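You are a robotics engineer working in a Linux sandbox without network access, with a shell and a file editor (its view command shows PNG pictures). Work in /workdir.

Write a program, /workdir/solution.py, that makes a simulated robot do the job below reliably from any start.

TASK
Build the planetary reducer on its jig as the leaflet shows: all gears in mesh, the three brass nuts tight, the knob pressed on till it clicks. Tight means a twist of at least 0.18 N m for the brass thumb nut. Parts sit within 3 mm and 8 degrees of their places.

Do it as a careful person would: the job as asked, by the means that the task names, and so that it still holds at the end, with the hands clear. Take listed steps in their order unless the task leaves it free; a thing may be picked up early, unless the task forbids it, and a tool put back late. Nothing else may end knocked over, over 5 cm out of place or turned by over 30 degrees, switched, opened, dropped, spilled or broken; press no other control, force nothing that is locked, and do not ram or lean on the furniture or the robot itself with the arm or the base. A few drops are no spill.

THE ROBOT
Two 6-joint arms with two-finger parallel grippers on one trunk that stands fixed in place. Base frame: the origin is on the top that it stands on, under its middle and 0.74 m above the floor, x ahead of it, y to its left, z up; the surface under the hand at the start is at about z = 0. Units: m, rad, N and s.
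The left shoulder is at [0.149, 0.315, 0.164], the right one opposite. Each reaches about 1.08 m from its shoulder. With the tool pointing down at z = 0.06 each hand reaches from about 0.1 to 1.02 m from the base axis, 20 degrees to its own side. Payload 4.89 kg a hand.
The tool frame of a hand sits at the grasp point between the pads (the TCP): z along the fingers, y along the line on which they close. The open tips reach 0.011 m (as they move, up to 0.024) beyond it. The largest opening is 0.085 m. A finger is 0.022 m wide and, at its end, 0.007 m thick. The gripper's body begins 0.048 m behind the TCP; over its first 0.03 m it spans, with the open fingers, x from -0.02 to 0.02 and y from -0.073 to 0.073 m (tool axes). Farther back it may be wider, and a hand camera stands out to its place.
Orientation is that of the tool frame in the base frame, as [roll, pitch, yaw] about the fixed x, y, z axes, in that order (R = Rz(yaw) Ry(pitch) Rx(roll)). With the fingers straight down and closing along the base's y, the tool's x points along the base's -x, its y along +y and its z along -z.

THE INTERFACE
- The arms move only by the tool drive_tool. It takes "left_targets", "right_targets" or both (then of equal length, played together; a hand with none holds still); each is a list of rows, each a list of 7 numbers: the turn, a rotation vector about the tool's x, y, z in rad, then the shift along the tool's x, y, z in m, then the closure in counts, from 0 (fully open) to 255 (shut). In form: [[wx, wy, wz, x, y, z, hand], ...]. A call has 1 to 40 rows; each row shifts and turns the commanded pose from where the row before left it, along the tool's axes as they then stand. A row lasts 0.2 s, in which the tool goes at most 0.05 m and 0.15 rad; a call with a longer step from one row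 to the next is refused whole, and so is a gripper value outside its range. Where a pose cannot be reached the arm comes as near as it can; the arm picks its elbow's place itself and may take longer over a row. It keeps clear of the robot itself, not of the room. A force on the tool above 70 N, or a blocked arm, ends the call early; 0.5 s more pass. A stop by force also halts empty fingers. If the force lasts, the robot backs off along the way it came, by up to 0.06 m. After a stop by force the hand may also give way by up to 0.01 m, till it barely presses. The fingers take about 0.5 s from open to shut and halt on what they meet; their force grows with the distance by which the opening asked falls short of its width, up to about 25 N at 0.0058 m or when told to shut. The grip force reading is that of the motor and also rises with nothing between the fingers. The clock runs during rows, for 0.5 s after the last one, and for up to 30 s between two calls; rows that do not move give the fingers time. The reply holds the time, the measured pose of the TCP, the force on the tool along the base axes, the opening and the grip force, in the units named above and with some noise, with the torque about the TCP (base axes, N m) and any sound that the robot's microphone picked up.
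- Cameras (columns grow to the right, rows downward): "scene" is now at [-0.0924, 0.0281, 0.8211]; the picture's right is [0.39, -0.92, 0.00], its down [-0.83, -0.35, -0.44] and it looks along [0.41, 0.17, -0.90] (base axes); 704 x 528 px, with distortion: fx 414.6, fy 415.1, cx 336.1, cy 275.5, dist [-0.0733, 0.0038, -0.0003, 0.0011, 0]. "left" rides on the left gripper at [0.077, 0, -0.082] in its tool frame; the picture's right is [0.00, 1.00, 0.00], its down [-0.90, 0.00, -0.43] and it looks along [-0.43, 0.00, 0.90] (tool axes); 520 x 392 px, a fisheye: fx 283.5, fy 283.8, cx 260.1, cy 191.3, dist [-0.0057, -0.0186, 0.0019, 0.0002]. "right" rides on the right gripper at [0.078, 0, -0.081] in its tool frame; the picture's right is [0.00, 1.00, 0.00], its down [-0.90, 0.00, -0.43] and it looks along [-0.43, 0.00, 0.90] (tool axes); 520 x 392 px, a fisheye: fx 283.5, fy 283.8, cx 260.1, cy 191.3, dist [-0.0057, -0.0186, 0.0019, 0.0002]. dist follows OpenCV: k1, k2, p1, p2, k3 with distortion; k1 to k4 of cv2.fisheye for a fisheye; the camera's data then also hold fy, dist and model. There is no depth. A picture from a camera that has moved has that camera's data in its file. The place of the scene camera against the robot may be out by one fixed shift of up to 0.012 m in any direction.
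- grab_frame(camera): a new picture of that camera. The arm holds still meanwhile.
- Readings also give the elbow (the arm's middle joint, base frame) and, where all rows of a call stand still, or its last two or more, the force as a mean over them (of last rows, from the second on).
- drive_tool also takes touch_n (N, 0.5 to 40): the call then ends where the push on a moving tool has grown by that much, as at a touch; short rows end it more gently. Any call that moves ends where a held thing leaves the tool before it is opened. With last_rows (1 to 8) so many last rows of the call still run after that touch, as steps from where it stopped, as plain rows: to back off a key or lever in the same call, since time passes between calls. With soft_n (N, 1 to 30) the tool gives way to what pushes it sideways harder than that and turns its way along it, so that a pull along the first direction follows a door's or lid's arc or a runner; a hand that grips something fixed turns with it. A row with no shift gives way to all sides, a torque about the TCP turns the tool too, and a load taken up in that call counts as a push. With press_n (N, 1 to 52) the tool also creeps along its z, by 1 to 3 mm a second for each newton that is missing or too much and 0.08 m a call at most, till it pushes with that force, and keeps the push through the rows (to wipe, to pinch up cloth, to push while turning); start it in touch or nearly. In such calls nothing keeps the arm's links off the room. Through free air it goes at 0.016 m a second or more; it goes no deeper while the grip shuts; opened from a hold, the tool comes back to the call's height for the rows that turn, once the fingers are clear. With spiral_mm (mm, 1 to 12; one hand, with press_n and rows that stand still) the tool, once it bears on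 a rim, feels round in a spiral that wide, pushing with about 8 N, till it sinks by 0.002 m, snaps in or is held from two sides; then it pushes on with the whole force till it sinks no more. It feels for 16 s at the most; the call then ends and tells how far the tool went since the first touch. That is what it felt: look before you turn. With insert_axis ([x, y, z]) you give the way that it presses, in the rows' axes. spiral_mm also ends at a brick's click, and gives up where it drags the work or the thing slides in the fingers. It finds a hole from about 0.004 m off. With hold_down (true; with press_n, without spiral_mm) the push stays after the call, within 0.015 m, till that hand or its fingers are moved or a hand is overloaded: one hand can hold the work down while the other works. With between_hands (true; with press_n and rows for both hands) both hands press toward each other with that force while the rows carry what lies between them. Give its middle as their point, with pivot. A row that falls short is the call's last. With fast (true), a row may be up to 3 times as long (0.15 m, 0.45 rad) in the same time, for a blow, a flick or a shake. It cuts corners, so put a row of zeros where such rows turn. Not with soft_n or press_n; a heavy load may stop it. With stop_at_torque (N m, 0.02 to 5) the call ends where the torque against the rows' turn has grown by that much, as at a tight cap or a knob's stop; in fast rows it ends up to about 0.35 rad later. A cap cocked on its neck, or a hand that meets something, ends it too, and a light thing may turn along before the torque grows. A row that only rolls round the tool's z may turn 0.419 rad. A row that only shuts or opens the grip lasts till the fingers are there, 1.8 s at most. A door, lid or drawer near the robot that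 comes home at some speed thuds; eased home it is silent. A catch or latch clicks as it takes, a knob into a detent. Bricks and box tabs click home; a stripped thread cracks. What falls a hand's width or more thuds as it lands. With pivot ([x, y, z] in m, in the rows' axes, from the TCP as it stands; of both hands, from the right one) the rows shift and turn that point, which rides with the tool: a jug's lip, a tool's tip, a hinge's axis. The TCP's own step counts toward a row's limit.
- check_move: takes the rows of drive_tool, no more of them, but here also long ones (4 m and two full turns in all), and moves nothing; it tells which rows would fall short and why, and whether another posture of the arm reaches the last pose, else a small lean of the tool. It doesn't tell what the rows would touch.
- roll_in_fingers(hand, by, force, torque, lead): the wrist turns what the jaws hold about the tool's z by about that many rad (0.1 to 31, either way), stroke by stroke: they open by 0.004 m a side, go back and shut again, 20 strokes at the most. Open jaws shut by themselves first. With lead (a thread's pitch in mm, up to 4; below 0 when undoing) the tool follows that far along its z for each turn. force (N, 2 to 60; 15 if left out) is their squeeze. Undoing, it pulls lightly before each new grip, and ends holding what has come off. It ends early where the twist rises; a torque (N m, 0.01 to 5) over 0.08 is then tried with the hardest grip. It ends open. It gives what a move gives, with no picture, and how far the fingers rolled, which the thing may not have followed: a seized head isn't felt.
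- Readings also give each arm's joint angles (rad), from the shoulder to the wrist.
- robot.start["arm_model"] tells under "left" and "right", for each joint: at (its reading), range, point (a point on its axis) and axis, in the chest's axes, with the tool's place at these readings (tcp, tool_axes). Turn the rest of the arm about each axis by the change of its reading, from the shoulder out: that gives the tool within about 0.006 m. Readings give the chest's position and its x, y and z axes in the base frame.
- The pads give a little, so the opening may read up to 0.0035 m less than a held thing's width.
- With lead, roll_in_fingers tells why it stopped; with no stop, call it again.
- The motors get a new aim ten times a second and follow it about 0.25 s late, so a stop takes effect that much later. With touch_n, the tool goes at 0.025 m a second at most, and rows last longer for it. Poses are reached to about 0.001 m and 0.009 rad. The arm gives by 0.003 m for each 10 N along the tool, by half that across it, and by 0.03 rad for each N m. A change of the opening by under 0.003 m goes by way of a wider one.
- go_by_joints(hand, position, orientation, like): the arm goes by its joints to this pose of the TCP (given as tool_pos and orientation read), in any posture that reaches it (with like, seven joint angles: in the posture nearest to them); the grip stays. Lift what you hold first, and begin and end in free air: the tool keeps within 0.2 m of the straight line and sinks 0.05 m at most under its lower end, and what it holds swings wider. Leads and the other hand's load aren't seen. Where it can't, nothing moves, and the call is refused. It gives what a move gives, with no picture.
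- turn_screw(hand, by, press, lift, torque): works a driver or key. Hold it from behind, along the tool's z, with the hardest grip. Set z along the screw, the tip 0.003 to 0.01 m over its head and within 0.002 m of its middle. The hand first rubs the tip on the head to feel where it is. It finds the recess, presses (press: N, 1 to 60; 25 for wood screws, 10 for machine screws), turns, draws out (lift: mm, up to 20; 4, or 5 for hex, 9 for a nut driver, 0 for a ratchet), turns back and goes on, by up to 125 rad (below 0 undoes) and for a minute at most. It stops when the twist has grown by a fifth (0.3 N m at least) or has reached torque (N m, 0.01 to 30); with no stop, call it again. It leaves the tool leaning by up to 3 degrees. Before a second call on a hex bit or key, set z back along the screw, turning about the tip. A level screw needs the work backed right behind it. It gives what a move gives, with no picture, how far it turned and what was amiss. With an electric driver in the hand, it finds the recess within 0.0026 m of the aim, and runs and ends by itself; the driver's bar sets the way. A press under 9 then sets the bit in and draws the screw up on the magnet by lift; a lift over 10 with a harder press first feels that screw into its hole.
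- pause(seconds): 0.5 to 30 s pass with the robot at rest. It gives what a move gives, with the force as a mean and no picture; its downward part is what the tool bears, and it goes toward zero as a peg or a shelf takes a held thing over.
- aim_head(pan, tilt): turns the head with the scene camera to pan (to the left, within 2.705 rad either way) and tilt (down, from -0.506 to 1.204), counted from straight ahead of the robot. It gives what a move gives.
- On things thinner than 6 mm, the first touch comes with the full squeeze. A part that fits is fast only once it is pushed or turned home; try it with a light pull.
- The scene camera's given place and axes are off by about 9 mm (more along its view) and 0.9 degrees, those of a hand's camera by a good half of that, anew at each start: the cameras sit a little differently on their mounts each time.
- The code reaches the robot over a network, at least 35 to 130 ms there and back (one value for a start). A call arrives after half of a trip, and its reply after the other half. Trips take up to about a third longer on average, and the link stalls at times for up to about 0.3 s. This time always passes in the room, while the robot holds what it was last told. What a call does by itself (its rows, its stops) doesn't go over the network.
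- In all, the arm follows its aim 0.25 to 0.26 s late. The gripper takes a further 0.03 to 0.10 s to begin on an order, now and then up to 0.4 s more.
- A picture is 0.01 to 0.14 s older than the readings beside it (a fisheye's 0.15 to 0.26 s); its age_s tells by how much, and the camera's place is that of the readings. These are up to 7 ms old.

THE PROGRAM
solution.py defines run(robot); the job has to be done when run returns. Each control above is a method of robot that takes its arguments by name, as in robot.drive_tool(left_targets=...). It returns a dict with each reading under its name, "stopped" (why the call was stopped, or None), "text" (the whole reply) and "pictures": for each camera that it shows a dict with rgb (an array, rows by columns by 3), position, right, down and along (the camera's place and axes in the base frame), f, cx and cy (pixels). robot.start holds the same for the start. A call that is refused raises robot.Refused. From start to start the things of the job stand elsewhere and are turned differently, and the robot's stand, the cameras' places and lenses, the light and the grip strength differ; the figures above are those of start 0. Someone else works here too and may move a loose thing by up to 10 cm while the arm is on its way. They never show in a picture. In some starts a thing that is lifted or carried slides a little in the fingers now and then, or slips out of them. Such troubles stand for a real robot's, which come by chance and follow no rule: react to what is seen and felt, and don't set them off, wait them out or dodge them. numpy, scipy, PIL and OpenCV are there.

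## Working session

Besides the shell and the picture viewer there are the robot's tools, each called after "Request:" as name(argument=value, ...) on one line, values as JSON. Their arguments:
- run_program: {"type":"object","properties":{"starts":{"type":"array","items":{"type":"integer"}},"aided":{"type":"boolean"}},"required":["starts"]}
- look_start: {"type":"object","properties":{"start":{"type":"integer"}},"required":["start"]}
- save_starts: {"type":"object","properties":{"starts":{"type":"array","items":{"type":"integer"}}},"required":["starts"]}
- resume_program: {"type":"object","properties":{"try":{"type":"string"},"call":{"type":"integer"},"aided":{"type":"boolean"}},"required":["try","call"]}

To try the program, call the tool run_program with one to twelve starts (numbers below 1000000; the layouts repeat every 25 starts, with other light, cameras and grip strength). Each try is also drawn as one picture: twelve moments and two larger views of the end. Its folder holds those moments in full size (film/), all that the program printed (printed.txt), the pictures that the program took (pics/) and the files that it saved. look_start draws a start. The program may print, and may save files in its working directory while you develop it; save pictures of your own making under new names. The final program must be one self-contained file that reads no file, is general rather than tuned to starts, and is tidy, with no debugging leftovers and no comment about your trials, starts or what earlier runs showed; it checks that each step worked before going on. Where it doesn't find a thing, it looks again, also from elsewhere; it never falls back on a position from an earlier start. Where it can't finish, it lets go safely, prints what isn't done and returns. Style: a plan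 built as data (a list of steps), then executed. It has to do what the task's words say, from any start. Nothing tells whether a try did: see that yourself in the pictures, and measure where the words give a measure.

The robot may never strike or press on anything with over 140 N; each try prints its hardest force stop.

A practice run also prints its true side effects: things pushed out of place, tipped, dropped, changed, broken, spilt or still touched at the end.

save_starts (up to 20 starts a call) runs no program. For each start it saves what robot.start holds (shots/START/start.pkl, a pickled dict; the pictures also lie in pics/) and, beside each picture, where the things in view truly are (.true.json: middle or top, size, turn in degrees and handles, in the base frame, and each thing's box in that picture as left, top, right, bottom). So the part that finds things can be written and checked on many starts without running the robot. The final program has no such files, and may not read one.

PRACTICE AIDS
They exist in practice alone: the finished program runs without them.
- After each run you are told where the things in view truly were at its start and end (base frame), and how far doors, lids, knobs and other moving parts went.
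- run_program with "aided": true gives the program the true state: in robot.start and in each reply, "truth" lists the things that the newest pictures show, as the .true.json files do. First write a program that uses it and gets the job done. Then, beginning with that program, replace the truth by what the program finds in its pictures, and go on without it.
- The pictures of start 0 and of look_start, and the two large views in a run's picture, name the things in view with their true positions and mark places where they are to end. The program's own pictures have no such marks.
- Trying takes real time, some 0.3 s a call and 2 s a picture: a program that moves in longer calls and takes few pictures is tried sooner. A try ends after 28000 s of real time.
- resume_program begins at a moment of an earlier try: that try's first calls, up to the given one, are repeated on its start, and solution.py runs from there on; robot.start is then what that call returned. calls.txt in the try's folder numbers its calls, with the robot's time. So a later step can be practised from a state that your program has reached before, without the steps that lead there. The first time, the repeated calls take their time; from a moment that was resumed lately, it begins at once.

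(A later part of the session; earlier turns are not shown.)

```bash
cd /workdir; cat dev/src/2_vision.py
```

```text
# ---------------------------------------------------------------- pictures

def in_sight(eye, points, balls, margin=0.0):
    """Which points no ball hides from the eye; margin widens the balls by that angle."""
    rays, centres = points - eye, balls[:, :3] - eye
    length = norm(rays)[:, None]
    ahead = np.clip(rays @ centres.T / length, 0, None)
    miss = (centres * centres).sum(1) - ahead ** 2 - (balls[:, 3] + margin * ahead) ** 2
    return ~((miss < 0) & (ahead < length) & (norm(centres) > 0.06)).any(1)


class View:
    """A hand camera's picture.  mount corrects the camera's given place (shift, turn)."""

    def __init__(self, picture, mount, tool, balls):
        self.picture, self.tool, self.balls = picture, tool, balls
        self.rgb = picture["rgb"].astype(np.float32)
        self.tone = cv2.GaussianBlur(np.sqrt(self.rgb + 6), (0, 0), 0.6)
        axes = np.array([picture["right"], picture["down"], picture["along"]], float).T
        self.given = Pose(np.array(picture["position"], float), Rotation.from_matrix(axes).as_matrix())
        self.set_mount(mount)

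    def set_mount(self, mount):
        self.camera = self.given @ Pose(mount[:3], turned(mount[3:]))

    def project(self, points):
        local = (points - self.camera.p) @ self.camera.R
        off_axis = norm(local[..., :2]) + 1e-12
        angle = np.arctan2(off_axis, local[..., 2])
        bent = angle * np.polyval([*self.picture["dist"][::-1], 1], np.minimum(angle, 1.3) ** 2)
        focal = np.array([self.picture["f"], self.picture["fy"]])
        return local[..., :2] * (bent / off_axis)[..., None] * focal + [self.picture["cx"], self.picture["cy"]]

    def shows(self, points, margin=0.0):
        """Which points lie within the picture and are not behind the robot."""
        pixels = self.project(points)
        size = np.array(self.rgb.shape[1::-1])
        seen = (((pixels > 4) & (pixels < size - 5)).all(-1)
                & (norm(pixels - size / 2) < 0.54 * size[0]))
        seen[seen] = in_sight(self.camera.p, points[seen], self.balls, margin)
        return seen

    def sample(self, image, pixels):
        pixels = pixels.astype(np.float32)
        return cv2.remap(image, pixels[..., 0], pixels[..., 1], cv2.INTER_LINEAR)

    def contrast(self, pixels, normals):
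        """How sharply the colour changes across an edge at these pixels."""
        return norm(self.sample(self.tone, pixels + 0.75 * normals)
                    - self.sample(self.tone, pixels - 0.75 * normals))

    def edges(self, shape, pose, screens=()):
        """The shape's visible edge points (own frame), their pixels, normals and outline flags.

        screens are (shape, pose) pairs that may stand in the way.
        """
        points, along, outline = shape.edges(pose.inverse().apply(self.camera.p))
        points += np.maximum(MAT - pose.apply(points)[:, 2:], 0) * pose.R[2]
        placed = pose.apply(points)
        seen = self.shows(placed)
        for screen, at in screens:
            into = at.inverse()
            seen &= ~screen.covers(into.apply(placed), into.apply(self.camera.p))
        pixels = self.project(placed[seen])
        ahead = self.project(pose.apply(points[seen] + 0.0002 * along[seen])) - pixels
        normals = ahead[:, ::-1] * [1, -1] / (norm(ahead)[:, None] + 1e-12)
        return points[seen], pixels, normals, outline[seen]

    def trace(self, shape, pose, span, screens=()):
        """For each visible edge point, the sharpest edge within span pixels and its weight."""
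        points, pixels, normals, outline = self.edges(shape, pose, screens)
        if len(points) < 12:
            raise Trouble("the part is hidden from the camera")
        offsets = np.arange(-span - 0.5, span + 0.51, 0.5)
        sharp = self.contrast(pixels[:, None] + offsets[:, None] * normals[:, None], normals[:, None])
        before, peak, after = sharp[:, :-2], sharp[:, 1:-1], sharp[:, 2:]
        merit = np.where((peak >= before) & (peak > after), peak, 0) * np.exp(-(offsets[1:-1] / span) ** 2)
        best = np.arange(len(points)), merit.argmax(1)
        bend = np.minimum(before[best] - 2 * peak[best] + after[best], -1e-6)
        offset = offsets[1:-1][best[1]] + np.clip(0.25 * (before[best] - after[best]) / bend, -0.25, 0.25)
        weight = np.clip((peak[best] - FAINT_EDGE) / FAINT_EDGE, 0, 1) * (merit[best] > 0)
        return Trace(points, pixels + offset[:, None] * normals, normals, offset, weight, outline)


FAINT_EDGE = 0.2
Trace = namedtuple("Trace", "points pixels normals offset weight outline")
Fit = namedtuple("Fit", "pose support")


def spins(shape, pose, turn=None):
    """The pose turned about the shape's own axis, in small steps up to turn either way."""
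    turn = shape.period / 2 if turn is None else turn
    count = 1 + 2 * int(np.ceil(turn * shape.radius / 0.0013))
    return [pose @ Pose.level(0, 0, 0, angle) for angle in np.linspace(-turn, turn, count)]


def search(view, shape, trials, span, screens=()):
    """The trial pose and level shift within span that put the shape's outline on edges."""
    step = 1.3 * norm(trials[0].p - view.camera.p) / view.picture["f"]
    grid = np.arange(-np.ceil(span / step), np.ceil(span / step) + 1) * step
    shifts = np.array([(x, y, 0) for x in grid for y in grid])
    best, best_score = trials[0], -1
    for trial in trials:
        points, _, normals, outline = view.edges(shape, trial, screens)
        pick = np.flatnonzero(outline)[::1 + outline.sum() // 150]
        if len(pick) < 12:
            continue
        sharp = view.contrast(view.project(trial.apply(points[pick]) + shifts[:, None]), normals[pick])
        scores = (sharp / (sharp + 4 * FAINT_EDGE)).mean(1)
        if scores.max() > best_score:
            best, best_score = trial.shifted(shifts[scores.argmax()]), scores.max()
    return best


def fit(views, shape, pose, freedom, screens=(), mount=None, spans=(3, 2, 1.5, 1.5)):
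    """Refines a pose on the edges in the views.

    freedom is how far it is likely off: three shifts and three turns, in the base's axes.
    With mount, that camera correction is refined too, in place.
    """
    scale = np.concatenate([freedom, np.zeros(6) if mount is None else [0.01] * 3 + [0.015] * 3])
    free = scale > 0
    first_mount = None if mount is None else mount.copy()

    def settle(values):
        change = np.zeros(12)
        change[free] = values * scale[free]
        if mount is not None:
            mount[:] = first_mount + change[6:]
            for view in views:
                view.set_mount(mount)
        return Pose(pose.p + change[:3], turned(change[3:6]) @ pose.R)

    def misses(values):
        placed = settle(values)
        gaps = [((view.project(placed.apply(t.points)) - t.pixels) * t.normals).sum(1)
                for view, t in zip(views, traces)]
        gaps = np.concatenate(gaps)
        return np.concatenate([trust * np.sign(gaps) * np.sqrt(np.log1p((gaps / 0.5) ** 2)), values])

    values = np.zeros(free.sum())
    for span in spans:
        placed = settle(values)
        traces = [view.trace(shape, placed, span, screens) for view in views]
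        trust = 0.5 * np.sqrt(np.concatenate([t.weight * np.where(t.outline, 1, 0.4) for t in traces]))
        values = least_squares(misses, values, max_nfev=10, ftol=1e-4).x
    placed = settle(values)
    return Fit(placed, min(support(view, shape, placed, screens) for view in views))


def likeliest(fits):
    return max(fits, key=lambda fit: fit.support)


def support(view, shape, pose, screens=()):
    """The share of the shape's outline that the picture bears out."""
    trace = view.trace(shape, pose, 1.5, screens)
    return np.mean((trace.weight * (np.abs(trace.offset) < 0.9))[trace.outline])


ON_BENCH = np.array([0.003, 0.003, 0, 0, 0, 0.1])
TOPPLED = np.array([0.003, 0.003, 0.0005, 0.05, 0.05, 0.1])
# The tilts, in degrees, at which a kind comes to rest when it falls over.
RESTS = {"output carrier": (43,), "middle carrier": (40,), "nut": (40,)}


def resting(shape, middle, axes):
    """The pose of a shape that lies on the bench with these axes and its middle over a place."""
    return Pose(middle - axes[:, 2] * shape.height / 2, axes).at_height(-shape.underside(axes))


def recognise(view, kind, middle, span, screens):
    """The best fit of a kind that stands or lies on the bench within span of a place."""
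    shape = SHAPES[kind]
    try:
        start = search(view, shape, spins(shape, Pose.level(*middle[:2], 0)), span, screens)
        fits = [fit([view], shape, start, ON_BENCH, screens)]
        for tilt in np.radians(RESTS.get(kind, ()) if fits[0].support < 0.8 else ()):
            trials = [resting(shape, middle, tipped(tilt, toward)) for toward in np.arange(36) * TAU / 36]
            start = search(view, shape, trials, span, screens)
            start = search(view, shape, spins(shape, start), 0.002, screens)
            fits.append(fit([view], shape, start, TOPPLED, screens, spans=(4, 3, 2, 1.5)))
    except Trouble:
        return Fit(None, 0.0)
    return likeliest(fits)




def refit(view, kind, trials, span, freedom, screens):
    """The best fit of a kind within span of one of the trial poses."""
    try:
        return fit([view], SHAPES[kind], search(view, SHAPES[kind], trials, span, screens), freedom, screens)
    except Trouble:
        return Fit(trials[0], 0.0)


# ---------------------------------------------------------------- a part that lies anyhow

VOXEL = np.array([0.0015, 0.0015, 0.0025])
EDGE_WAYS = 6
ANYHOW = np.array([0.003, 0.003, 0.003, 0.15, 0.15, 0.15])
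REVERSIBLE = ("ring", "cover", "bearing", "planet", "knob")


def edge_way(normals):
    """The numbers of the directions nearest to these normals in a picture."""
    return np.round(np.arctan2(normals[:, 1], normals[:, 0]) * EDGE_WAYS / np.pi).astype(int) % EDGE_WAYS


def strange_edges(view, things):
    """For each direction, a picture of the edges that the (shape, pose) things do not explain, spread out a little."""
    slopes = np.stack(np.gradient(view.tone, axis=(1, 0)), -1)
    sharp = np.array([1.5 * norm(slopes @ heading(way * np.pi / EDGE_WAYS)[:2]) for way in range(EDGE_WAYS)])
    edges = np.clip(sharp / FAINT_EDGE / 3, 0, 1) * (sharp > 0.9 * sharp.max(0))
    explained = np.zeros(edges.shape, np.uint8)
    for thing in things:
        _, pixels, normals, _ = view.edges(*thing, [other for other in things if other is not thing])
        columns, rows = np.round(pixels).astype(int).T
        for turn in (-1, 0, 1):
            explained[(edge_way(normals) + turn) % EDGE_WAYS, rows, columns] = 1
    spread = cv2.getStructuringElement(cv2.MORPH_ELLIPSE, (5, 5))
    edges = [edge * (1 - 0.7 * cv2.dilate(known, spread)) for edge, known in zip(edges, explained)]
    return [(255 * cv2.GaussianBlur(cv2.dilate(edge, spread), (0, 0), 0.8)).astype(np.uint8) for edge in edges]


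def attitudes(kind):
    """Axes that cover all the ways in which a kind can lie."""
    shape = SHAPES[kind]
    step = 0.25 if shape.radius < 0.025 else 0.18
    for tilt in np.arange(0, TAU / 4 + step / 2 if kind in REVERSIBLE else np.pi + step / 2, step):
        for toward in np.linspace(0, TAU, 1 + int(TAU * abs(np.sin(tilt)) / step), endpoint=False):
            for spin in (0, TOOTH / 2) if shape.period == TOOTH else (0,):
                yield tipped(tilt, toward) @ turned(spin * UP)


def buried(points, things):
    """Which points are well below the top of one of the things."""
    under = np.zeros(points.shape[:-1], bool)
    for shape, pose in things:
        local = pose.inverse().apply(points)
        under |= local[..., 2] < shape.column(local)[1] - 0.003
    return under


def vote(views, kind, low, high, things):
    """Rough poses, the likeliest first, for a kind whose middle is in the box from low to high.

    The pictures' edges are cast into the box; each attitude's edge points then add up what they meet there.
    """
    shape = SHAPES[kind]
    middle = shape.height / 2 * UP
    size, rim = (np.ceil(span / VOXEL).astype(int) for span in (high - low, np.hypot(shape.radius, middle[2])))
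    pictures = [strange_edges(view, things) for view in views]
    volumes = np.zeros((len(views), EDGE_WAYS, *(size + 2 * rim)[::-1]), np.uint8)
    for level in range(volumes.shape[2]):
        rows, columns = np.indices(volumes.shape[3:])
        points = low + (np.dstack([columns, rows, 0 * rows + level]) - rim) * VOXEL
        free = ~buried(points, things) & (points[..., 2] > -VOXEL[2])
        for view, edges, volume in zip(views, pictures, volumes):
            pixels = view.project(points)
            volume[:, level] = [free * view.sample(edge, pixels) for edge in edges]
    found, centre = [], (low + high) / 2
    for axes in attitudes(kind):
        score = np.zeros(size[::-1], np.uint16)
        for view, volume in zip(views, volumes):
            points, along, outline = shape.edges((view.camera.p - centre) @ axes + middle)
            weights = np.cumsum(np.where(outline, 1, 0.4))
            pick = np.searchsorted(weights, np.linspace(0, weights[-1], 50, endpoint=False))
            points, along = (points[pick] - middle) @ axes.T, along[pick] @ axes.T
            ahead = view.project(centre + points + 0.0002 * along) - view.project(centre + points)
            for (x, y, z), way in zip(np.round(points / VOXEL).astype(int) + rim, edge_way(ahead[:, ::-1] * [1, -1])):
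                score += volume[way, z:z + size[2], y:y + size[1], x:x + size[0]]
        place = low + VOXEL * np.unravel_index(score.argmax(), score.shape)[::-1]
        found.append(Fit(Pose(place - axes @ middle, axes), score.max()))
    return [found.pose for found in sorted(found, key=lambda found: found.support, reverse=True)]


def locate(views, kind, low, high, things):
    """The best fit, in all views at once, of a kind that lies among the things with its middle in a box."""
    shape, tried, fits = SHAPES[kind], [], [Fit(None, 0.0)]
    middle = shape.height / 2 * UP
    alike = [pose.apply(middle) for other, pose in things if other is shape]
    for pose in vote(views, kind, low, high, things):
        if len(tried) > 11 or fits[-1].support > 0.78:
            break
        if sum(norm(pose.p - other.p) < 0.006 and pose.R[:, 2] @ other.R[:, 2] > 0.92 for other in tried) > 1:
            continue
        tried.append(pose)
        try:
            for spans in ((5, 4, 3), (3, 2, 1.5, 1.5)):
                pose = max(spins(shape, pose)[::1 + (spans[0] > 3)],
                           key=lambda pose: sum(view.trace(shape, pose, 3).weight.mean() for view in views))
                pose, backing = fit(views, shape, pose, ANYHOW, things, spans=spans)
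        except Trouble:
            continue
        rims = pose.apply(shape.rims[:, :3])
        note("candidate", backing, pose.p, pose.R[:, 2], buried(rims, things).mean())  # DEV
        if (buried(rims, things).mean() < 0.15 and rims[:, 2].min() > -0.003
                and all(norm(pose.apply(middle) - other) > 0.01 for other in alike)):
            fits.append(Fit(pose, backing))
    return likeliest(fits)
```

```bash
cd /workdir; cat dev/src/3_robot.py dev/src/3a_spotting.py
```

```text
# ---------------------------------------------------------------- the robot's body

OPEN = 0.0853
CAMERA_IN_TOOL = np.array([0.078, 0.0, -0.081])
CAMERA_PITCH = 0.443
SHOULDER_Z, UPPER_ARM, FOREARM = 0.164, 0.425, 0.392
SIDE_OFFSET, WRIST_LINK, HAND_LENGTH = 0.134, 0.1, 0.242


def tip_reach(width):
    """How far the fingertips stand beyond the TCP at this opening."""
    link = 0.05715
    return 0.0243 - link + np.sqrt(link ** 2 - (width / 2 - 0.0059) ** 2)


def hand_balls(width):
    """Balls (x, y, z, radius; tool frame) that fill the fingers, gripper and camera."""
    pad, tip = width / 2, tip_reach(width)
    finger = [(x, pad + 0.0035, tip - 0.0035, 0.0035) for x in (-0.008, 0, 0.008)]
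    finger += [(x, pad + 0.007, tip - back, 0.007)
               for x in (-0.0045, 0.0045) for back in (0.013, 0.024, 0.035)]
    finger += [(x, pad + 0.013, tip - 0.049, 0.012) for x in (-0.007, 0.007)]
    finger += [(0, pad + 0.025, tip - 0.060, 0.0135), (0, 0.045 + width / 6, -0.064, 0.0145)]
    finger += [(x, 0.021, -0.062, 0.014) for x in (-0.007, 0.007)]
    body = [(0, 0, -0.066, 0.018), (0, 0, -0.100, 0.04), (0, 0, -0.135, 0.04),
            (0.050, 0, -0.112, 0.018), (0.086, 0, -0.100, 0.023)]
    return np.array(finger + [(x, -y, z, r) for x, y, z, r in finger] + body)


def headroom(balls):
    """How high the lowest of the balls is over the bench; the large ones count as lower."""
    return (balls[..., 2] - balls[..., 3] - 0.012 * (balls[..., 3] > 0.015)).min(-1)


def hand_at(tool, width):
    balls = hand_balls(width)
    return np.column_stack([tool.apply(balls[:, :3]), balls[:, 3]])


def rod_balls(start, end, radius, count):
    """A row of balls for each pair of end points."""
    shares = np.linspace(0, 1, count)[:, None]
    centres = np.asarray(start)[..., None, :] * (1 - shares) + np.asarray(end)[..., None, :] * shares
    return np.concatenate([centres, np.full(centres.shape[:-1] + (1,), radius)], -1)


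def ball_gaps(some, others):
    """For each of some balls, its gap to the nearest of the others."""
    a, b = some[..., :3], others[..., :3]
    squares = ((a * a).sum(-1)[..., :, None] + (b * b).sum(-1)[..., None, :]
               - 2 * a @ np.swapaxes(b, -1, -2))
    return (np.sqrt(np.maximum(squares, 0)) - others[..., None, :, 3]).min(-1) - some[..., 3]


class Chain:
    """Kinematics of one arm, in the posture it starts in; the left mirrors the right."""

    def __init__(self, model):
        self.base = np.array([*model["point"][0][:2], 0.0])
        self.mirror = np.array([1.0, np.sign(model["axis"][0][2]), 1.0])
        self.low, self.high = np.delete(np.array(model["range"]), 2, axis=0).T

    def _links(self, q):
        ahead, side = heading(q[:, 0]), heading(q[:, 0] + TAU / 4)

        def in_plane(angle):
            return ahead * np.sin(angle)[:, None] + UP * np.cos(angle)[:, None]

        pitch = q[:, 1] + q[:, 2] - q[:, 3]
        link = in_plane(pitch + TAU / 4)
        z = -in_plane(pitch) * np.sin(q[:, 4:5]) + side * np.cos(q[:, 4:5])
        x = -link * np.cos(q[:, 5:]) - np.cross(z, link) * np.sin(q[:, 5:])
        shoulder = np.zeros_like(ahead) + SHOULDER_Z * UP
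        elbow = shoulder + UPPER_ARM * in_plane(q[:, 1])
        wrist = elbow + FOREARM * in_plane(q[:, 1] + q[:, 2])
        points = [self.base + v * self.mirror for v in (shoulder, elbow, wrist)]
        return points + [v * self.mirror for v in (side, link, x, z)]

    def forward(self, q):
        """TCP places and axes for rows of joint angles."""
        _, _, wrist, side, link, x, z = self._links(q)
        places = wrist + SIDE_OFFSET * side + WRIST_LINK * link + HAND_LENGTH * z
        return places, np.stack([x, np.cross(z, x), z], -1)

    def poses(self, q):
        return [Pose(p, R) for p, R in zip(*self.forward(q))]

    def inverse(self, poses, margin=0.05):
        """Rows of joint angles for the poses, or None if one is out of reach or within margin of a limit."""
        x, z = (np.array([pose.R[:, i] for pose in poses]) * self.mirror for i in (0, 2))
        hand = (np.array([pose.p for pose in poses]) - self.base) * self.mirror - HAND_LENGTH * z
        radius = norm(hand[:, :2])
        if radius.min() < SIDE_OFFSET + 0.02:
            return None
        pan = wrap(np.arctan2(hand[:, 1], hand[:, 0]) - np.arcsin(SIDE_OFFSET / radius))
        ahead, side = heading(pan), heading(pan + TAU / 4)
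        link = np.cross(z, side)
        link /= norm(link)[:, None]
        wrist = hand - WRIST_LINK * link
        out, rise = (wrist * ahead).sum(1), wrist[:, 2] - SHOULDER_Z
        bend = (out ** 2 + rise ** 2 - UPPER_ARM ** 2 - FOREARM ** 2) / (2 * UPPER_ARM * FOREARM)
        if bend.max() > np.cos(6 * margin):
            return None
        elbow = np.arccos(np.maximum(bend, -1))
        lift = np.arctan2(out, rise) - np.arctan2(FOREARM * np.sin(elbow), UPPER_ARM + FOREARM * bend)
        pitch = np.arctan2(-link[:, 2], (link * ahead).sum(1))
        roll = np.arctan2(-(x * np.cross(z, link)).sum(1), -(x * link).sum(1))
        q = np.stack([pan, lift, elbow, lift + elbow - pitch, np.arccos((z * side).sum(1)), roll], 1)
        within = (q > self.low + margin).all() and (q < self.high - margin).all()
        return q if within and np.abs(np.diff(q, axis=0)).max(initial=0) < 1 else None

    def admits(self, q):
        """Which rows of q keep to the posture and its limits, with the fingers pointing downward."""
        places, axes = self.forward(q)
        ahead = ((places - HAND_LENGTH * axes[:, :, 2] - self.base) * self.mirror * heading(q[:, 0])).sum(1)
        within = ((q > self.low + 0.01) & (q < self.high - 0.01)).all(1)
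        return within & (ahead > 0.06) & (q[:, 2] > 0.1) & (np.sin(q[:, 4]) > 0.3) & (axes[:, 2, 2] < -0.3)

    def swing(self, start, end):
        """Rows of joint angles from start to end, each one row of the tool's drive apart."""
        places, axes = self.forward(np.linspace(start, end, 20))
        turns = norm(Rotation.from_matrix(np.swapaxes(axes[:-1], 1, 2) @ axes[1:]).as_rotvec())
        rate = max(norm(np.diff(places, axis=0)).max() / 0.04, turns.max() / 0.135)
        return np.linspace(start, end, int(np.ceil(19 * rate)) + 2)

    def climb(self, q, height):
        """Rows from q straight up to a height, or drawing in toward the shoulder where the arm is stretched."""
        pose = self.poses(q[None])[0]
        if pose.p[2] > height - 0.005:
            return q[None]
        for share in (0, 0.04, 0.08, 0.15):
            top = pose.at_height(height).shifted(share * (self.base - pose.p) * [1, 1, 0])
            path = self.inverse(line(pose, top), margin=0.02)
            if path is not None:
                return np.vstack([q, path])
        return None

    def plain_way(self, start, end, clear_rows):
        """The legs of the lowest clear way up, across and down again, or None.

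        clear_rows tells how many rows a path gets along before it comes too near to something.
        """
        for height in (0.0, 0.09, 0.12, 0.15, 0.19, 0.25, 0.33):
            rise, fall = self.climb(start, height), self.climb(end, height)
            if rise is not None and fall is not None:
                legs = [leg for leg in (rise, self.swing(rise[-1], fall[-1]), fall[::-1]) if len(leg) > 1]
                if all(clear_rows(leg) == len(leg) - 1 for leg in legs):
                    return legs
        return None

    def winding_way(self, start, end, clear_rows):
        """The legs of a way found by growing a tree of clear swings from each end, or None."""
        def grow(tree, aim):
            corners = min(tree, key=lambda corners: norm((corners[-1] - aim) / spread))
            path = self.swing(corners[-1], aim)
            count = clear_rows(path)
            if count:
                corners = corners + [path[count]]
                tree.append(corners)
            return corners, count == len(path) - 1

        chance, spread = np.random.default_rng(0), np.array([0.5, 0.4, 0.5, 0.6, 0.4, 0.8])
        trees = [[start]], [[end]]
        for attempt in range(300):
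            order = 1 - 2 * (attempt % 2)
            near, far = trees[::order]
            out, _ = grow(near, near[chance.integers(len(near))][-1] + chance.normal(size=6) * spread * chance.random())
            back, met = grow(far, out[-1])
            if met:
                corners, legs = (out + back[-2::-1])[::order], []
                while len(corners) > 1:
                    for reach in range(len(corners) - 1, 0, -1):
                        leg = self.swing(corners[0], corners[reach])
                        if reach == 1 or clear_rows(leg) == len(leg) - 1:
                            break
                    corners, legs = corners[reach:], legs + [leg]
                return legs
        return None

    def balls(self, q, width):
        """Balls that fill the trunk end, the outer links and the hand, for each row of q."""
        shoulder, elbow, wrist, side, link, _, z = self._links(q)
        bend = wrist + SIDE_OFFSET * side
        inner = [rod_balls(shoulder - 0.16 * UP, shoulder - 0.15 * UP, 0.076, 1),
                 rod_balls(shoulder - 0.11 * UP, shoulder, 0.062, 4),
                 rod_balls(shoulder + 0.05 * side, shoulder + 0.15 * side, 0.062, 3),
                 rod_balls(shoulder + 0.138 * side, elbow + 0.138 * side, 0.052, 9)]
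        outer = [rod_balls(elbow + 0.01 * side, elbow + 0.15 * side, 0.06, 4),
                 rod_balls(elbow + 0.007 * side, wrist + 0.007 * side, 0.042, 10),
                 rod_balls(wrist - 0.01 * side, bend, 0.043, 5)]
        head = [rod_balls(bend - 0.02 * link, bend + WRIST_LINK * link, 0.043, 4),
                rod_balls(bend + WRIST_LINK * link - 0.02 * z, bend + WRIST_LINK * link + 0.08 * z, 0.043, 4)]
        hand = self.carried(q, hand_balls(width))
        return np.concatenate(inner, 1), np.concatenate(outer, 1), np.concatenate(head + [hand], 1)

    def carried(self, q, balls):
        """Balls given in the tool frame, as they lie for each row of q."""
        places, axes = self.forward(q)
        centres = places[:, None] + balls[:, :3] @ np.swapaxes(axes, 1, 2)
        return np.concatenate([centres, np.broadcast_to(balls[:, 3:], centres.shape[:2] + (1,))], -1)


MAST = np.concatenate(
    [rod_balls([0, 0, 0.08], [-0.1, 0, 0.8], 0.026, 24), [[-0.15, 0, 0.83, 0.13], [0, 0, 0.03, 0.04]],
     np.column_stack([0.035 * heading(np.arange(12) * TAU / 12) + 0.012 * UP, np.full(12, 0.017)])]
    + [rod_balls([-0.09, y, 0.066], [0.064, y, 0.066], 0.012, 12) for y in (-0.015, 0, 0.015)])


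# ---------------------------------------------------------------- spotting parts by colour

# Bounds on the logarithms of red / green, blue / green and green, each against the bench's.
COLOURS = {
    "bench": ((-0.11, 0.085), (-0.11, 0.09), (-1.1, 0.9)),
    "dark": ((0.06, 0.27), (-0.05, 0.25), (-4.0, -0.3)),
    "black": ((0.03, 0.3), (-0.15, 0.3), (-4.0, -0.55)),
    "grey": ((0.09, 0.3), (-0.03, 0.2), (-0.9, 0.9)),
    "reddish": ((0.17, 1.5), (-0.15, 0.25), (-2.5, 0.9)),
    "orange": ((0.5, 1.5), (-1.2, -0.05), (-2.0, 0.6)),
    "brass": ((0.15, 0.52), (-1.5, -0.3), (-2.0, 0.9)),
    "yellow": ((0.15, 0.45), (-4.0, -0.6), (-0.6, 0.9)),
    "green": ((-2.0, -0.2), (-1.5, -0.08), (-1.5, 0.6)),
}
# Colour, inner and outer radius and height of the face that a kind turns up; large kinds first.
# A sun gear passes for a nut and a toppled carrier for a knob until they are seen from close by.
FACES = {
    "jig": ("dark", 0.016, 0.066, 0.012),
    "cover": ("yellow", 0.007, 0.044, 0.006),
    "housing": ("grey", 0.010, 0.044, 0.015),
    "middle carrier": ("green", 0.005, 0.0295, 0.017),
    "output carrier": ("black", 0.005, 0.0295, 0.025),
    "ring": ("dark", 0.035, 0.044, 0.017),
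    "planet": ("orange", 0.005, 0.0125, 0.010),
    "bearing": ("reddish", 0.008, 0.015, 0.011),
    "nut": ("brass", 0.004, 0.013, 0.012),
    "knob": ("black", 0.0, 0.015, 0.015),
}
ALIKE = {"nut": ["sun"], "knob": ["output carrier"]}
SURE = 0.76
CELL = 0.002
CORNER = np.array([-0.12, -0.6])
GRID = np.stack(np.meshgrid(np.arange(-0.12, 0.9, CELL), np.arange(-0.6, 1.1, CELL), [MAT],
                            indexing="ij"), -1)[:, :, 0]


def face_of(kind):
    return FACES["nut" if kind == "sun" else kind]


def against_bench(view):
    """The picture's colours as COLOURS counts them; the commonest greenish one is the bench's."""
    red, green, blue = np.log(cv2.GaussianBlur(view.rgb, (0, 0), 0.8) + 4).transpose(2, 0, 1)
    colours = np.dstack([red - green, blue - green, green])
    some = colours[::2, ::2].reshape(-1, 3)
    some = some[(some[:, 0] + some[:, 1] < -0.18) & (np.abs(some[:, :2] + 0.17).max(1) < 0.27) & (some[:, 2] > 3.6)]
    if len(some) < 100:
        raise Trouble("the picture shows no bench")
    counts, reds, blues = np.histogram2d(some[:, 0], some[:, 1], bins=36)
    i, j = np.unravel_index(cv2.GaussianBlur(counts, (0, 0), 1).argmax(), counts.shape)
    return colours - np.median(some[norm(some[:, :2] - [reds[i], blues[j]]) < 0.06], axis=0)


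def has_colour(colours, name):
    return cv2.inRange(colours, *zip(*COLOURS[name])) > 0


class Plan:
    """A picture laid flat on the bench's grid."""

    def __init__(self, view):
        self.eye = view.camera.p
        reach = 1.2 * self.eye[2]
        first, last = (np.maximum((self.eye[:2] + side - CORNER) / CELL, 0).astype(int) for side in (-reach, reach))
        self.window = np.s_[first[0]:last[0], first[1]:last[1]]
        self.points = GRID[self.window]
        self.colours = view.sample(against_bench(view), view.project(self.points))
        coarse = view.shows(self.points[1::3, 1::3], 0.02)
        self.seen = cv2.resize(coarse.astype(np.uint8), self.points.shape[1::-1]) > 0
        self.seen &= norm(self.points[..., :2] - self.eye[:2]) < reach
        self.bare = self.seen & has_colour(self.colours, "bench")

    def outline(self, centre, radius, height, bottom=0.0):
        """The cells that an upright cylinder hides."""
        mask = np.zeros(self.seen.shape, np.uint8)
        for z in np.linspace(bottom, height, 4):
            scale = self.eye[2] / (self.eye[2] - z)
            cell = (self.eye + scale * (centre - self.eye) - self.points[0, 0]) / CELL
            cv2.circle(mask, (int(16 * cell[1]), int(16 * cell[0])), int(16 * scale * radius / CELL), 1, -1, shift=4)
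        return mask > 0

    def share(self, mask, inner, outer):
        """The mask's share of a ring round each cell."""
        steps = np.arange(-int(outer / CELL), int(outer / CELL) + 1) * CELL
        radii = np.hypot(steps, steps[:, None])
        ring = ((radii >= inner) & (radii <= outer)).astype(np.float32)
        return cv2.filter2D(mask.astype(np.float32), -1, ring / ring.sum(), borderType=cv2.BORDER_CONSTANT)

    def squareness(self, place):
        """How a dark square plate at this place is turned, within a quarter turn."""
        dark = cv2.GaussianBlur(has_colour(self.colours, "dark").astype(np.float32), (0, 0), 2)
        along_x, along_y = np.gradient(dark)
        slopes = (along_x + 1j * along_y)[self.outline(place, 0.09, JIG_TOP) & self.seen]
        return np.angle(np.sum(slopes ** 4)) / 4

    def place_of(self, point, height):
        """Where a thing stands whose face at this height hides this point of the bench."""
        return (point + (self.eye - point) * height / self.eye[2]) * [1, 1, 0]

    def spot(self, kind):
        """Yields the place and merit of what has this kind's face and bare bench around it."""
        colour, inner, outer, height = FACES[kind]
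        scale = self.eye[2] / (self.eye[2] - height)
        coloured = has_colour(self.colours, colour) & self.seen
        face = self.share(coloured, inner * scale, outer * scale - 0.001)
        match = face - 0.6 * self.share(coloured, outer * scale + 0.001, outer * scale + 0.008)
        if kind == "ring":
            match -= 0.6 * self.share(~self.bare, 0, inner * scale - 0.008)
        while match.max() > 0.42:
            cell = np.unravel_index(match.argmax(), match.shape)
            place = self.place_of(self.points[cell], height)
            match[self.outline(place, 1.7 * outer, height, height)] = 0
            body = self.outline(place, SHAPES[kind].radius + 0.002, height)
            rim = self.outline(place, SHAPES[kind].radius + 0.012, height) & ~body
            if self.seen[rim].mean() > 0.5:
                rim &= self.seen
                merit = min(face[cell] + 0.1, 1) * (0.2 + 0.8 * self.bare[rim].mean() - 1.2 * coloured[rim].mean())
                if merit > SURE:
                    self.seen &= ~self.outline(place, outer + 0.002, height)
                    yield place, float(merit)

    def patches(self, kind, cells=None):
        """Yields the place and merit of each patch of its colour, or of these cells, that might be this kind."""
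        colour, inner, outer, height = face_of(kind)
        coloured = (has_colour(self.colours, colour) if cells is None else cells) & self.seen
        coloured = cv2.morphologyEx(coloured.astype(np.uint8), cv2.MORPH_OPEN, np.ones((3, 3)))
        _, labels, sizes, middles = cv2.connectedComponentsWithStats(coloured)
        fill = sizes[:, cv2.CC_STAT_AREA] * CELL ** 2 / (np.pi * (outer ** 2 - inner ** 2))
        for label in np.flatnonzero((fill > 0.3) & (fill < 2.6)):
            near, far = (cv2.dilate((labels == label).astype(np.uint8), np.ones((n, n))) for n in (5, 11))
            around = self.bare[far > near].mean()
            if around > 0.4:
                column, row = np.round(middles[label]).astype(int)
                yield self.place_of(self.points[row, column], height), float(SURE * around * min(fill[label] * 2, 1))
```

```bash
cd /workdir; cat dev/src/4_bench.py dev/src/5_arm.py
```

```text
# ---------------------------------------------------------------- the bench

@dataclass(eq=False)
class Part:
    """A loose part as last seen on the bench; known once its outline was fitted from close by."""
    kind: str
    pose: Pose
    merit: float = 1.0
    known: bool = False

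    @property
    def middle(self):
        return self.pose.apply(SHAPES[self.kind].height / 2 * UP)

    @property
    def face(self):
        return face_of(self.kind)

    @property
    def stands(self):
        """Whether it is upright on the bench itself."""
        return self.pose.tilt < 0.1 and self.pose.p[2] < 0.004

    @property
    def may_be(self):
        return [self.kind] if self.known else [self.kind, *ALIKE.get(self.kind, ())]

    def columns(self):
        """Upright cylinders (x, y, radius, top) that hold it."""
        shape = SHAPES[self.kind]
        if not self.stands:
            return [(*self.middle[:2], shape.radius + 0.004, self.middle[2] + shape.radius)]
        if shape.radius < STUD_RADIUS or not self.known:
            return [(*self.pose.p[:2], shape.radius, shape.height)]
        ears = self.pose.apply(STUD_RADIUS * heading(THIRDS))
        return [(*self.pose.p[:2], 0.044, shape.height)] + [(*ear[:2], 0.009, shape.height) for ear in ears]


class Bench:
    """What is known of the bench: where it is bare, its walls, the jig and the loose parts.

    stack lists the (kind, pose) of what is built; sought is the kind that anything new on the bench is taken for.
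    """
    LOW_THING, TALL_THING, LEAFLET_SLOPE, OWN_ROOM = 0.05, 0.26, 1.7, 0.33

    def __init__(self, walls, feet):
        self.walls, self.feet = walls, feet
        self.jig, self.mapped = None, False
        self.stack, self.sought = [], None
        self.forget()

    @property
    def stack_top(self):
        return max([JIG_TOP] + [pose.p[2] + SHAPES[kind].height for kind, pose in self.stack])

    def built(self):
        """The (shape, pose) of the jig and of the stack's upper parts."""
        return [(SHAPES["jig"], self.jig)] + [(SHAPES[kind], pose) for kind, pose in self.stack[-6:]]

    def forget(self):
        self.bare = np.zeros(GRID.shape[:2], bool)
        self.parts = []
        self.update()

    def sure_parts(self):
        return [part for part in self.parts if part.merit > SURE]

    def jig_gap(self, points):
        """Level distance from the jig's plate; below 0 over it."""
        beyond = np.abs(self.jig.inverse().apply(points)[..., :2] - JIG_MIDDLE) - JIG_HALF
        return norm(np.maximum(beyond, 0)) + np.minimum(beyond.max(-1), 0)

    def take_in(self, view):
        """Adds what a picture shows and drops the parts that it shows to be gone."""
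        plan = Plan(view)
        if self.jig is not None:
            plan.seen &= ~plan.outline(self.jig.p, 0.064, self.stack_top)
            for z in (0, JIG_TOP):
                plan.seen &= self.jig_gap(plan.points + (plan.eye - plan.points) * z / plan.eye[2]) > 0.002
        bare = cv2.erode(plan.bare.astype(np.uint8), np.ones((2, 2))) > 0
        self.bare[plan.window] |= bare & (self.tall[plan.window] > 0) if self.mapped else bare
        for part in list(self.parts):
            colour, _, outer, height = part.face
            cells = plan.outline(part.middle, outer, height, height)
            if cells.any() and plan.seen[cells].mean() > 0.8 and has_colour(plan.colours, colour)[cells].mean() < 0.2:
                self.parts.remove(part)
        for finder in (plan.spot, plan.patches):
            for kind in list(FACES)[self.jig is not None:]:
                for place, merit in finder(kind):
                    self.note(Part(kind, Pose.level(*place), merit))
        if self.sought:
            for place, merit in plan.patches(self.sought, self.bare[plan.window] & ~plan.bare):
                self.note(Part(self.sought, Pose.level(*place), merit))
        self.update()

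    def note(self, new):
        """Lists a sighting, unless a likelier or larger part stands in its place."""
        def rank(part):
            return part.merit > SURE, part.face[2], part.merit

        if ball_gaps(np.array([[*new.pose.p, 0]]), self.feet)[0] < 0.015:
            return
        rivals = [part for part in self.parts
                  if norm((part.middle - new.middle)[:2]) < 0.9 * max(part.face[2], new.face[2]) + 0.008]
        if new.merit <= SURE:
            rivals = [part for part in rivals if part.merit > SURE or part.kind == new.kind]
        if not any(rank(part) > rank(new) or part.known for part in rivals):
            self.parts = [part for part in self.parts if part not in rivals] + [new]

    def confirm(self, part):
        """Lists a part whose outline was fitted, in the place of all sightings there."""
        reach = max(0.02, 0.8 * part.face[2])
        self.parts = [other for other in self.parts if norm((other.middle - part.middle)[:2]) > reach] + [part]
        self.update()

    def cells(self, points):
        cells = np.clip(np.round((points[..., :2] - CORNER) / CELL).astype(int), 0, np.array(self.bare.shape) - 1)
        return cells[..., 0], cells[..., 1]

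    def tall_gap(self, points):
        return self.tall[self.cells(points)]

    def signed_distance(self, taken):
        inside, outside = (cv2.distanceTransform(m.astype(np.uint8), cv2.DIST_L2, 5) for m in (taken, ~taken))
        return np.clip((outside - inside) * CELL, -1, 1)

    def paint(self, cells, part, value):
        """Sets the cells under and just round a part."""
        shape = SHAPES[part.kind]
        row, column = np.round((part.middle[:2] - CORNER) / CELL).astype(int).tolist()
        cv2.circle(cells.view(np.uint8), (column, row), int((shape.radius + 0.004 + 0.2 * shape.height) / CELL), value, -1)

    def take_away(self, part):
        self.parts.remove(part)
        self.paint(self.bare, part, 1)
        self.update()

    def update(self):
        """Whatever is neither bare bench nor a known thing counts as an obstacle.

        Once the bench is mapped the walls and the tall things stay, for a low view can see under them.
        """
        unknown = cv2.morphologyEx((~self.bare).astype(np.uint8), cv2.MORPH_CLOSE, np.ones((3, 3)))
        for part in self.sure_parts():
            self.paint(unknown, part, 0)
        if self.jig is not None:
            unknown[self.jig_gap(GRID) < 0.008] = 0
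        self.unknown = cv2.morphologyEx(unknown, cv2.MORPH_OPEN, np.ones((5, 5))) > 0
        self.low = self.signed_distance(self.unknown)
        if self.mapped:
            return
        for axis in (0, 1):
            wide = np.flatnonzero(self.bare.sum(1 - axis) * CELL > 0.08)
            if len(wide):
                self.walls[axis] = max(self.walls[axis], CORNER[axis] + wide[-1] * CELL - 0.02)
        broad = cv2.morphologyEx(unknown, cv2.MORPH_CLOSE, np.ones((9, 9)))
        broad = cv2.morphologyEx(broad, cv2.MORPH_OPEN, np.ones((55, 55)))
        broad[GRID[..., 0] < self.OWN_ROOM] = 0
        self.tall = self.signed_distance(broad > 0)

    def gaps(self, balls, ignore=None):
        """Each ball's gap to the nearest thing.  Broad obstacles may lean back like the leaflet.

        ignore is a part, or the jig for what is stacked on it.
        """
        centres, z = balls[..., :3], balls[..., 2]
        low, tall = self.low[self.cells(centres)], self.tall_gap(centres)
        gaps = [(self.walls - centres[..., :2]).min(-1), np.maximum(low, z - self.LOW_THING),
                np.maximum((z + self.LEAFLET_SLOPE * tall) / np.hypot(1, self.LEAFLET_SLOPE), z - self.TALL_THING)]
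        columns = [column for part in self.sure_parts() if part is not ignore for column in part.columns()]
        if self.jig is not None:
            gaps.append(np.maximum(self.jig_gap(centres), z - JIG_TOP))
            columns += [(*stud[:2], 0.003, STUD_TOP) for stud in self.jig.apply(STUD_RADIUS * heading(THIRDS))]
            if isinstance(ignore, Part) and self.jig_gap(ignore.middle) < 0.03:
                near = z < self.stack_top + 0.05
                for shape, pose in self.built()[1:]:
                    gaps.append(np.ones(z.shape))
                    gaps[-1][near] = shape.gaps(pose.inverse().apply(centres[near]))
            elif ignore is not self.jig:
                columns.append((*self.jig.p[:2], 0.065, self.stack_top))
        for x, y, radius, top in columns:
            aside, above = np.hypot(centres[..., 0] - x, centres[..., 1] - y) - radius, z - top
            gaps.append(np.where((aside > 0) & (above > 0), np.hypot(aside, above), np.maximum(aside, above)))
        return np.min(gaps, axis=0) - balls[..., 3]
# ---------------------------------------------------------------- moving an arm

ROBOT_GAP, TRAVEL_GAP = 0.012, 0.012
GUARD = 0.022  # the robot's own guard keeps this much farther from its arms
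NOTCH = 0.001  # the arm comes to rest only at whole steps of this
GIVE = 0.0003  # m for each N along the tool
STEADY = {"soft_n": 20}  # yielding rows keep to their line more closely than plain ones
# The least gaps on the way (to the robot, to things, over the bench), and how steeply they open out from its ends.
ON_THE_WAY, OPENING_OUT = np.array([ROBOT_GAP - 0.002, TRAVEL_GAP, Bench.LOW_THING]), np.array([0.03, 1.0, 1.0])
Room = namedtuple("Room", "own around parked")
PARKED = [np.array([[pan, -0.2, 0.75, 0.55, TAU / 4, 0.0]]) for pan in (-0.4, 0.2, -1.0, -1.6, -2.2, -2.8)]


class Arm:
    """One arm: aim is the commanded pose of its TCP, at the measured one."""

    def __init__(self, robot, name):
        self.robot, self.name = robot, name
        self.chain = Chain(robot.start["arm_model"][name])
        self.other = self.bench = None
        self.mount, self.bias = np.zeros(6), np.zeros(3)
        self.opening = OPEN
        self.cargo, self.clicked = np.zeros((0, 4)), False
        self.read(robot.start)
        self.aim = self.at

    def read(self, reply):
        def value(key):
            return np.array(reply[f"{self.name}_{key}"], float)

        self.at = Pose(value("tool_pos") + self.bias, Rotation.from_euler("xyz", value("orientation")).as_matrix())
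        self.q = np.delete(value("joint angles"), 2)[None]
        self.force, self.torque = value("wrist_force"), value("wrist_torque")
        self.width = float(value("grip_width"))
        self.listen(reply)

    def listen(self, reply):
        self.said = reply["text"]
        sounds = self.said.partition("heard")[2].partition("\n")[0]
        self.clicked |= "snap" in sounds or "click" in sounds

    def balls(self, q=None):
        return np.concatenate(self.chain.balls(self.q if q is None else q, self.width), 1)[0]

    def rows(self, poses):
        closure = float(np.clip(255 * (1 - self.opening / OPEN), 0, 255))
        steps = [before.inverse() @ after for before, after in zip([self.aim] + poses, poses)]
        return [[*Rotation.from_matrix(s.R).as_rotvec().tolist(), *s.p.tolist(), closure] for s in steps]

    def play(self, poses, **options):
        """Drives through the poses, one a row; tells whether a touch or a twist ended it."""
        while poses:
            batch, poses = poses[:40], poses[40:]
            try:
                reply = self.robot.drive_tool(**{f"{self.name}_targets": self.rows(batch)}, **options)
            except self.robot.Refused as refusal:
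                raise Blocked(f"a move was refused: {refusal}") from refusal
            self.read(reply)
            stop = reply["stopped"]
            self.aim, short = batch[-1], norm(self.at.p - batch[-1].p) > 0.012
            if stop or options or short:
                self.take_bearings()
            if stop and "left the tool" in stop and len(self.cargo):
                raise Slipped("the part slipped out of the fingers")
            if stop and "left the tool" in stop and options:  # bare fingertips came off what they pressed on
                poses = line(self.aim, batch[-1], 0.004) + poses
                continue
            if stop and "as much as was asked" not in stop:
                self.aim = self.at
                raise Blocked(stop)
            if stop:
                return True
            if short and not options or "would meet" in self.said:
                raise Blocked("the arm fell short of its aim")
        return False

    def take_bearings(self):
        """Counts on from the measured place; the commanded axes stay while they agree with the measured."""
        turn = Rotation.from_matrix(self.aim.R.T @ self.at.R).magnitude()
        self.aim = Pose(self.at.p, self.aim.R if turn < 0.012 else self.at.R)

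    def move(self, *goals, step=0.03, rest=0, **options):
        """Straight from goal to goal; rest adds rows that stand still."""
        poses = []
        for goal in goals:
            poses += line(poses[-1] if poses else self.aim, goal, step)
        return self.play(poses + poses[-1:] * rest, **options)

    def rest(self, rows=2, **options):
        return self.play([self.aim] * rows, **options)

    def settle(self, goal, point=np.zeros(3), touch=6, within=0.62 * NOTCH):
        """Closes in on the goal by the readings, till this point of the tool is where the goal puts it.

        Tells whether it got there without a touch.
        """
        self.take_bearings()
        off = goal.apply(point) - goal.R @ point - self.at.p
        for _ in range(3):
            end = Pose(self.at.p + np.round(off / NOTCH) * NOTCH, goal.R)
            if self.move(end, step=0.004, rest=1, touch_n=touch, **STEADY):
                return False
            off = goal.apply(point) - self.at.apply(point)
            if np.abs(off).max() < within:
                break
        return norm(off) < 0.003

    def press(self, force, floor):
        """Creeps along the fingers with this force till the TCP stops or is down to the floor."""
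        for _ in range(12):
            before = self.at.p[2]
            self.rest(int(np.clip((before - floor) / (0.0004 * force), 3, 20)), press_n=force)
            if self.at.p[2] < floor or self.at.p[2] > before - 0.0004:
                return

    def set_opening(self, width):
        self.opening = width
        self.rest(1)

    def rise(self, by, **options):
        self.take_bearings()
        return self.move(self.aim.shifted(by * UP), step=0.008, **STEADY, **options)

    def look(self):
        reply = self.robot.grab_frame(camera=self.name)
        self.listen(reply)
        balls = np.vstack([self.balls(), self.other.balls(), MAST])
        return View(reply["pictures"][self.name], self.mount, self.at, balls)

    def agree_with(self, views):
        """Finds the level shift between the tool's readings and the camera's place, from views of several yaws."""
        rows = np.vstack([np.hstack([view.tool.R, np.eye(3)[:, :2]]) for view in views] + [0.05 * np.eye(5)[3:]])
        offsets = np.concatenate([view.given.p - view.tool.p for view in views] + [np.zeros(2)])
        shift = np.append(np.linalg.lstsq(rows, offsets, rcond=None)[0][3:], 0)
        self.bias, self.at, self.aim = self.bias + shift, self.at.shifted(shift), self.aim.shifted(shift)

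    def viewpoint(self, target, yaw, lean, distance, below_middle=0.0):
        """The pose from which the camera sees the target at this distance."""
        axes = pointing_down(yaw, lean)
        pitch = CAMERA_PITCH + below_middle
        sight = np.array([-np.sin(pitch), 0, np.cos(pitch)])
        return Pose(target - axes @ (distance * sight + CAMERA_IN_TOOL), axes)

    def gaps(self, q, width=None, other_q=None, ignore=None):
        """For each row of q, the least gaps to the robot itself, to the things around and over the bench."""
        inner, outer, hand = self.chain.balls(q, self.width if width is None else width)
        if ignore is None:
            hand = np.concatenate([hand, self.chain.carried(q, self.cargo)], 1)
        moving = np.concatenate([inner[:, 5:], outer, hand], 1)
        arms = [ball_gaps(moving, self.other.balls(other_q)), ball_gaps(hand, inner),
                ball_gaps(hand[:, 8:], outer[:, :14]), ball_gaps(outer[:, 14:], inner)]
        own = np.concatenate([np.concatenate(arms, 1) - GUARD, ball_gaps(moving, MAST)], 1)
        return np.column_stack([own.min(1), self.bench.gaps(moving[:, 3:], ignore).min(1), headroom(moving)])

    def route(self, goal, other_q=None, winding=True):
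        """The legs of a clear joint path to the goal, or None."""
        def clear_rows(path):
            q = (path[:-1, None] + np.diff(path, axis=0)[:, None] * np.array([[1], [2], [3]]) / 3).reshape(-1, 6)
            aside = norm((self.chain.forward(q)[0][:, None] - places)[..., :2])
            least = np.minimum(ON_THE_WAY, (at_ends + aside[..., None] * OPENING_OUT).min(1))
            clear = (self.gaps(q, other_q=other_q) > least).all(1) & self.chain.admits(q)
            return np.logical_and.accumulate(clear)[2::3].sum()

        last = self.chain.inverse([goal], margin=0.02)
        if last is None:
            return None
        ends = np.vstack([self.q, last])
        places, at_ends = self.chain.forward(ends)[0], self.gaps(ends, other_q=other_q) - 0.002
        at_ends[1] = np.maximum(at_ends[1], [ON_THE_WAY[0], 0, 0])
        if not clear_rows(ends[[1, 1]]):
            return None
        legs = self.chain.plain_way(*ends, clear_rows)
        if winding and not legs: note("winding")  # DEV
        return self.chain.winding_way(*ends, clear_rows) if winding and not legs else legs

    def follow(self, legs, rest=0):
        """Drives along a route; the row that two legs share squares the corner between them."""
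        if not legs:
            raise Blocked(f"the {self.name} arm has no clear way")
        poses = self.chain.poses(np.vstack(legs)[1:])
        self.play(poses + poses[-1:] * rest)

    def parking_places(self):
        """Upright postures that are clear of the room; where it stands now comes first."""
        around = self.gaps(np.vstack(PARKED))[:, 1]
        return [self.q] + [q for q, gap in zip(PARKED, around) if gap > 0.03]

    def rooms(self, poses, width=None, ignore=None, least=0.0, enough=np.inf):
        """The gaps at these poses for each posture of the other arm that leaves room, the best first."""
        q, rooms = self.chain.inverse(poses), []
        for parked in self.other.parking_places() if q is not None else []:
            own, around, height = self.gaps(q, width, parked, ignore).min(0)
            if around < least or height < -0.002:
                break
            if own > ROBOT_GAP:
                rooms.append(Room(own, around, parked))
            if own > enough:
                break
        return sorted(rooms, key=lambda room: -round(min(room.own, 0.035) / 0.012))

    def room_for(self, poses, width=None, ignore=None, least=0.0):
        """The best Room at these poses, or None."""
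        return next(iter(self.rooms(poses, width, ignore, least, enough=0.035)), None)

    def park(self, q=PARKED[0]):
        if np.abs(q - self.q).max() > 0.05:
            self.follow(self.route(self.chain.poses(q)[0]))

    def can_see(self, pose, sights=np.zeros((0, 3))):
        """Whether there is room for the hand at this pose and the robot then leaves the sights in view."""
        room = self.room_for([pose], least=TRAVEL_GAP)
        if not room:
            return False
        body = np.vstack([self.balls(self.chain.inverse([pose])), self.other.balls(room.parked), MAST])
        return np.sum(~in_sight(pose.apply(CAMERA_IN_TOOL), sights, body, 0.02)) <= 0.2 * len(sights)

    def look_from(self, pose):
        """A picture from this pose, or None if the arm cannot get there."""
        try:
            self.go(pose)
        except Blocked as trouble:
            note("no look", trouble)  # DEV
            return None
        return self.look()

    def go(self, goal, then=(), ignore=None):
        """Travels to the goal, with the other arm out of the way of it and of the poses to follow."""
        rooms = self.rooms([goal, *then], ignore=ignore, least=-1)
        for room, winding in [(room, False) for room in rooms[:4]] + [(room, True) for room in rooms[:2]]:
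            legs = self.route(goal, room.parked, winding)
            if not legs:
                continue
            try:
                self.other.park(room.parked)
            except Blocked:
                self.park()
                self.other.park(room.parked)
                legs = self.route(goal)
            self.follow(legs, rest=3)
            return
        raise Blocked(f"the {self.name} arm has no clear way to {np.round(goal.p, 3)}")
```

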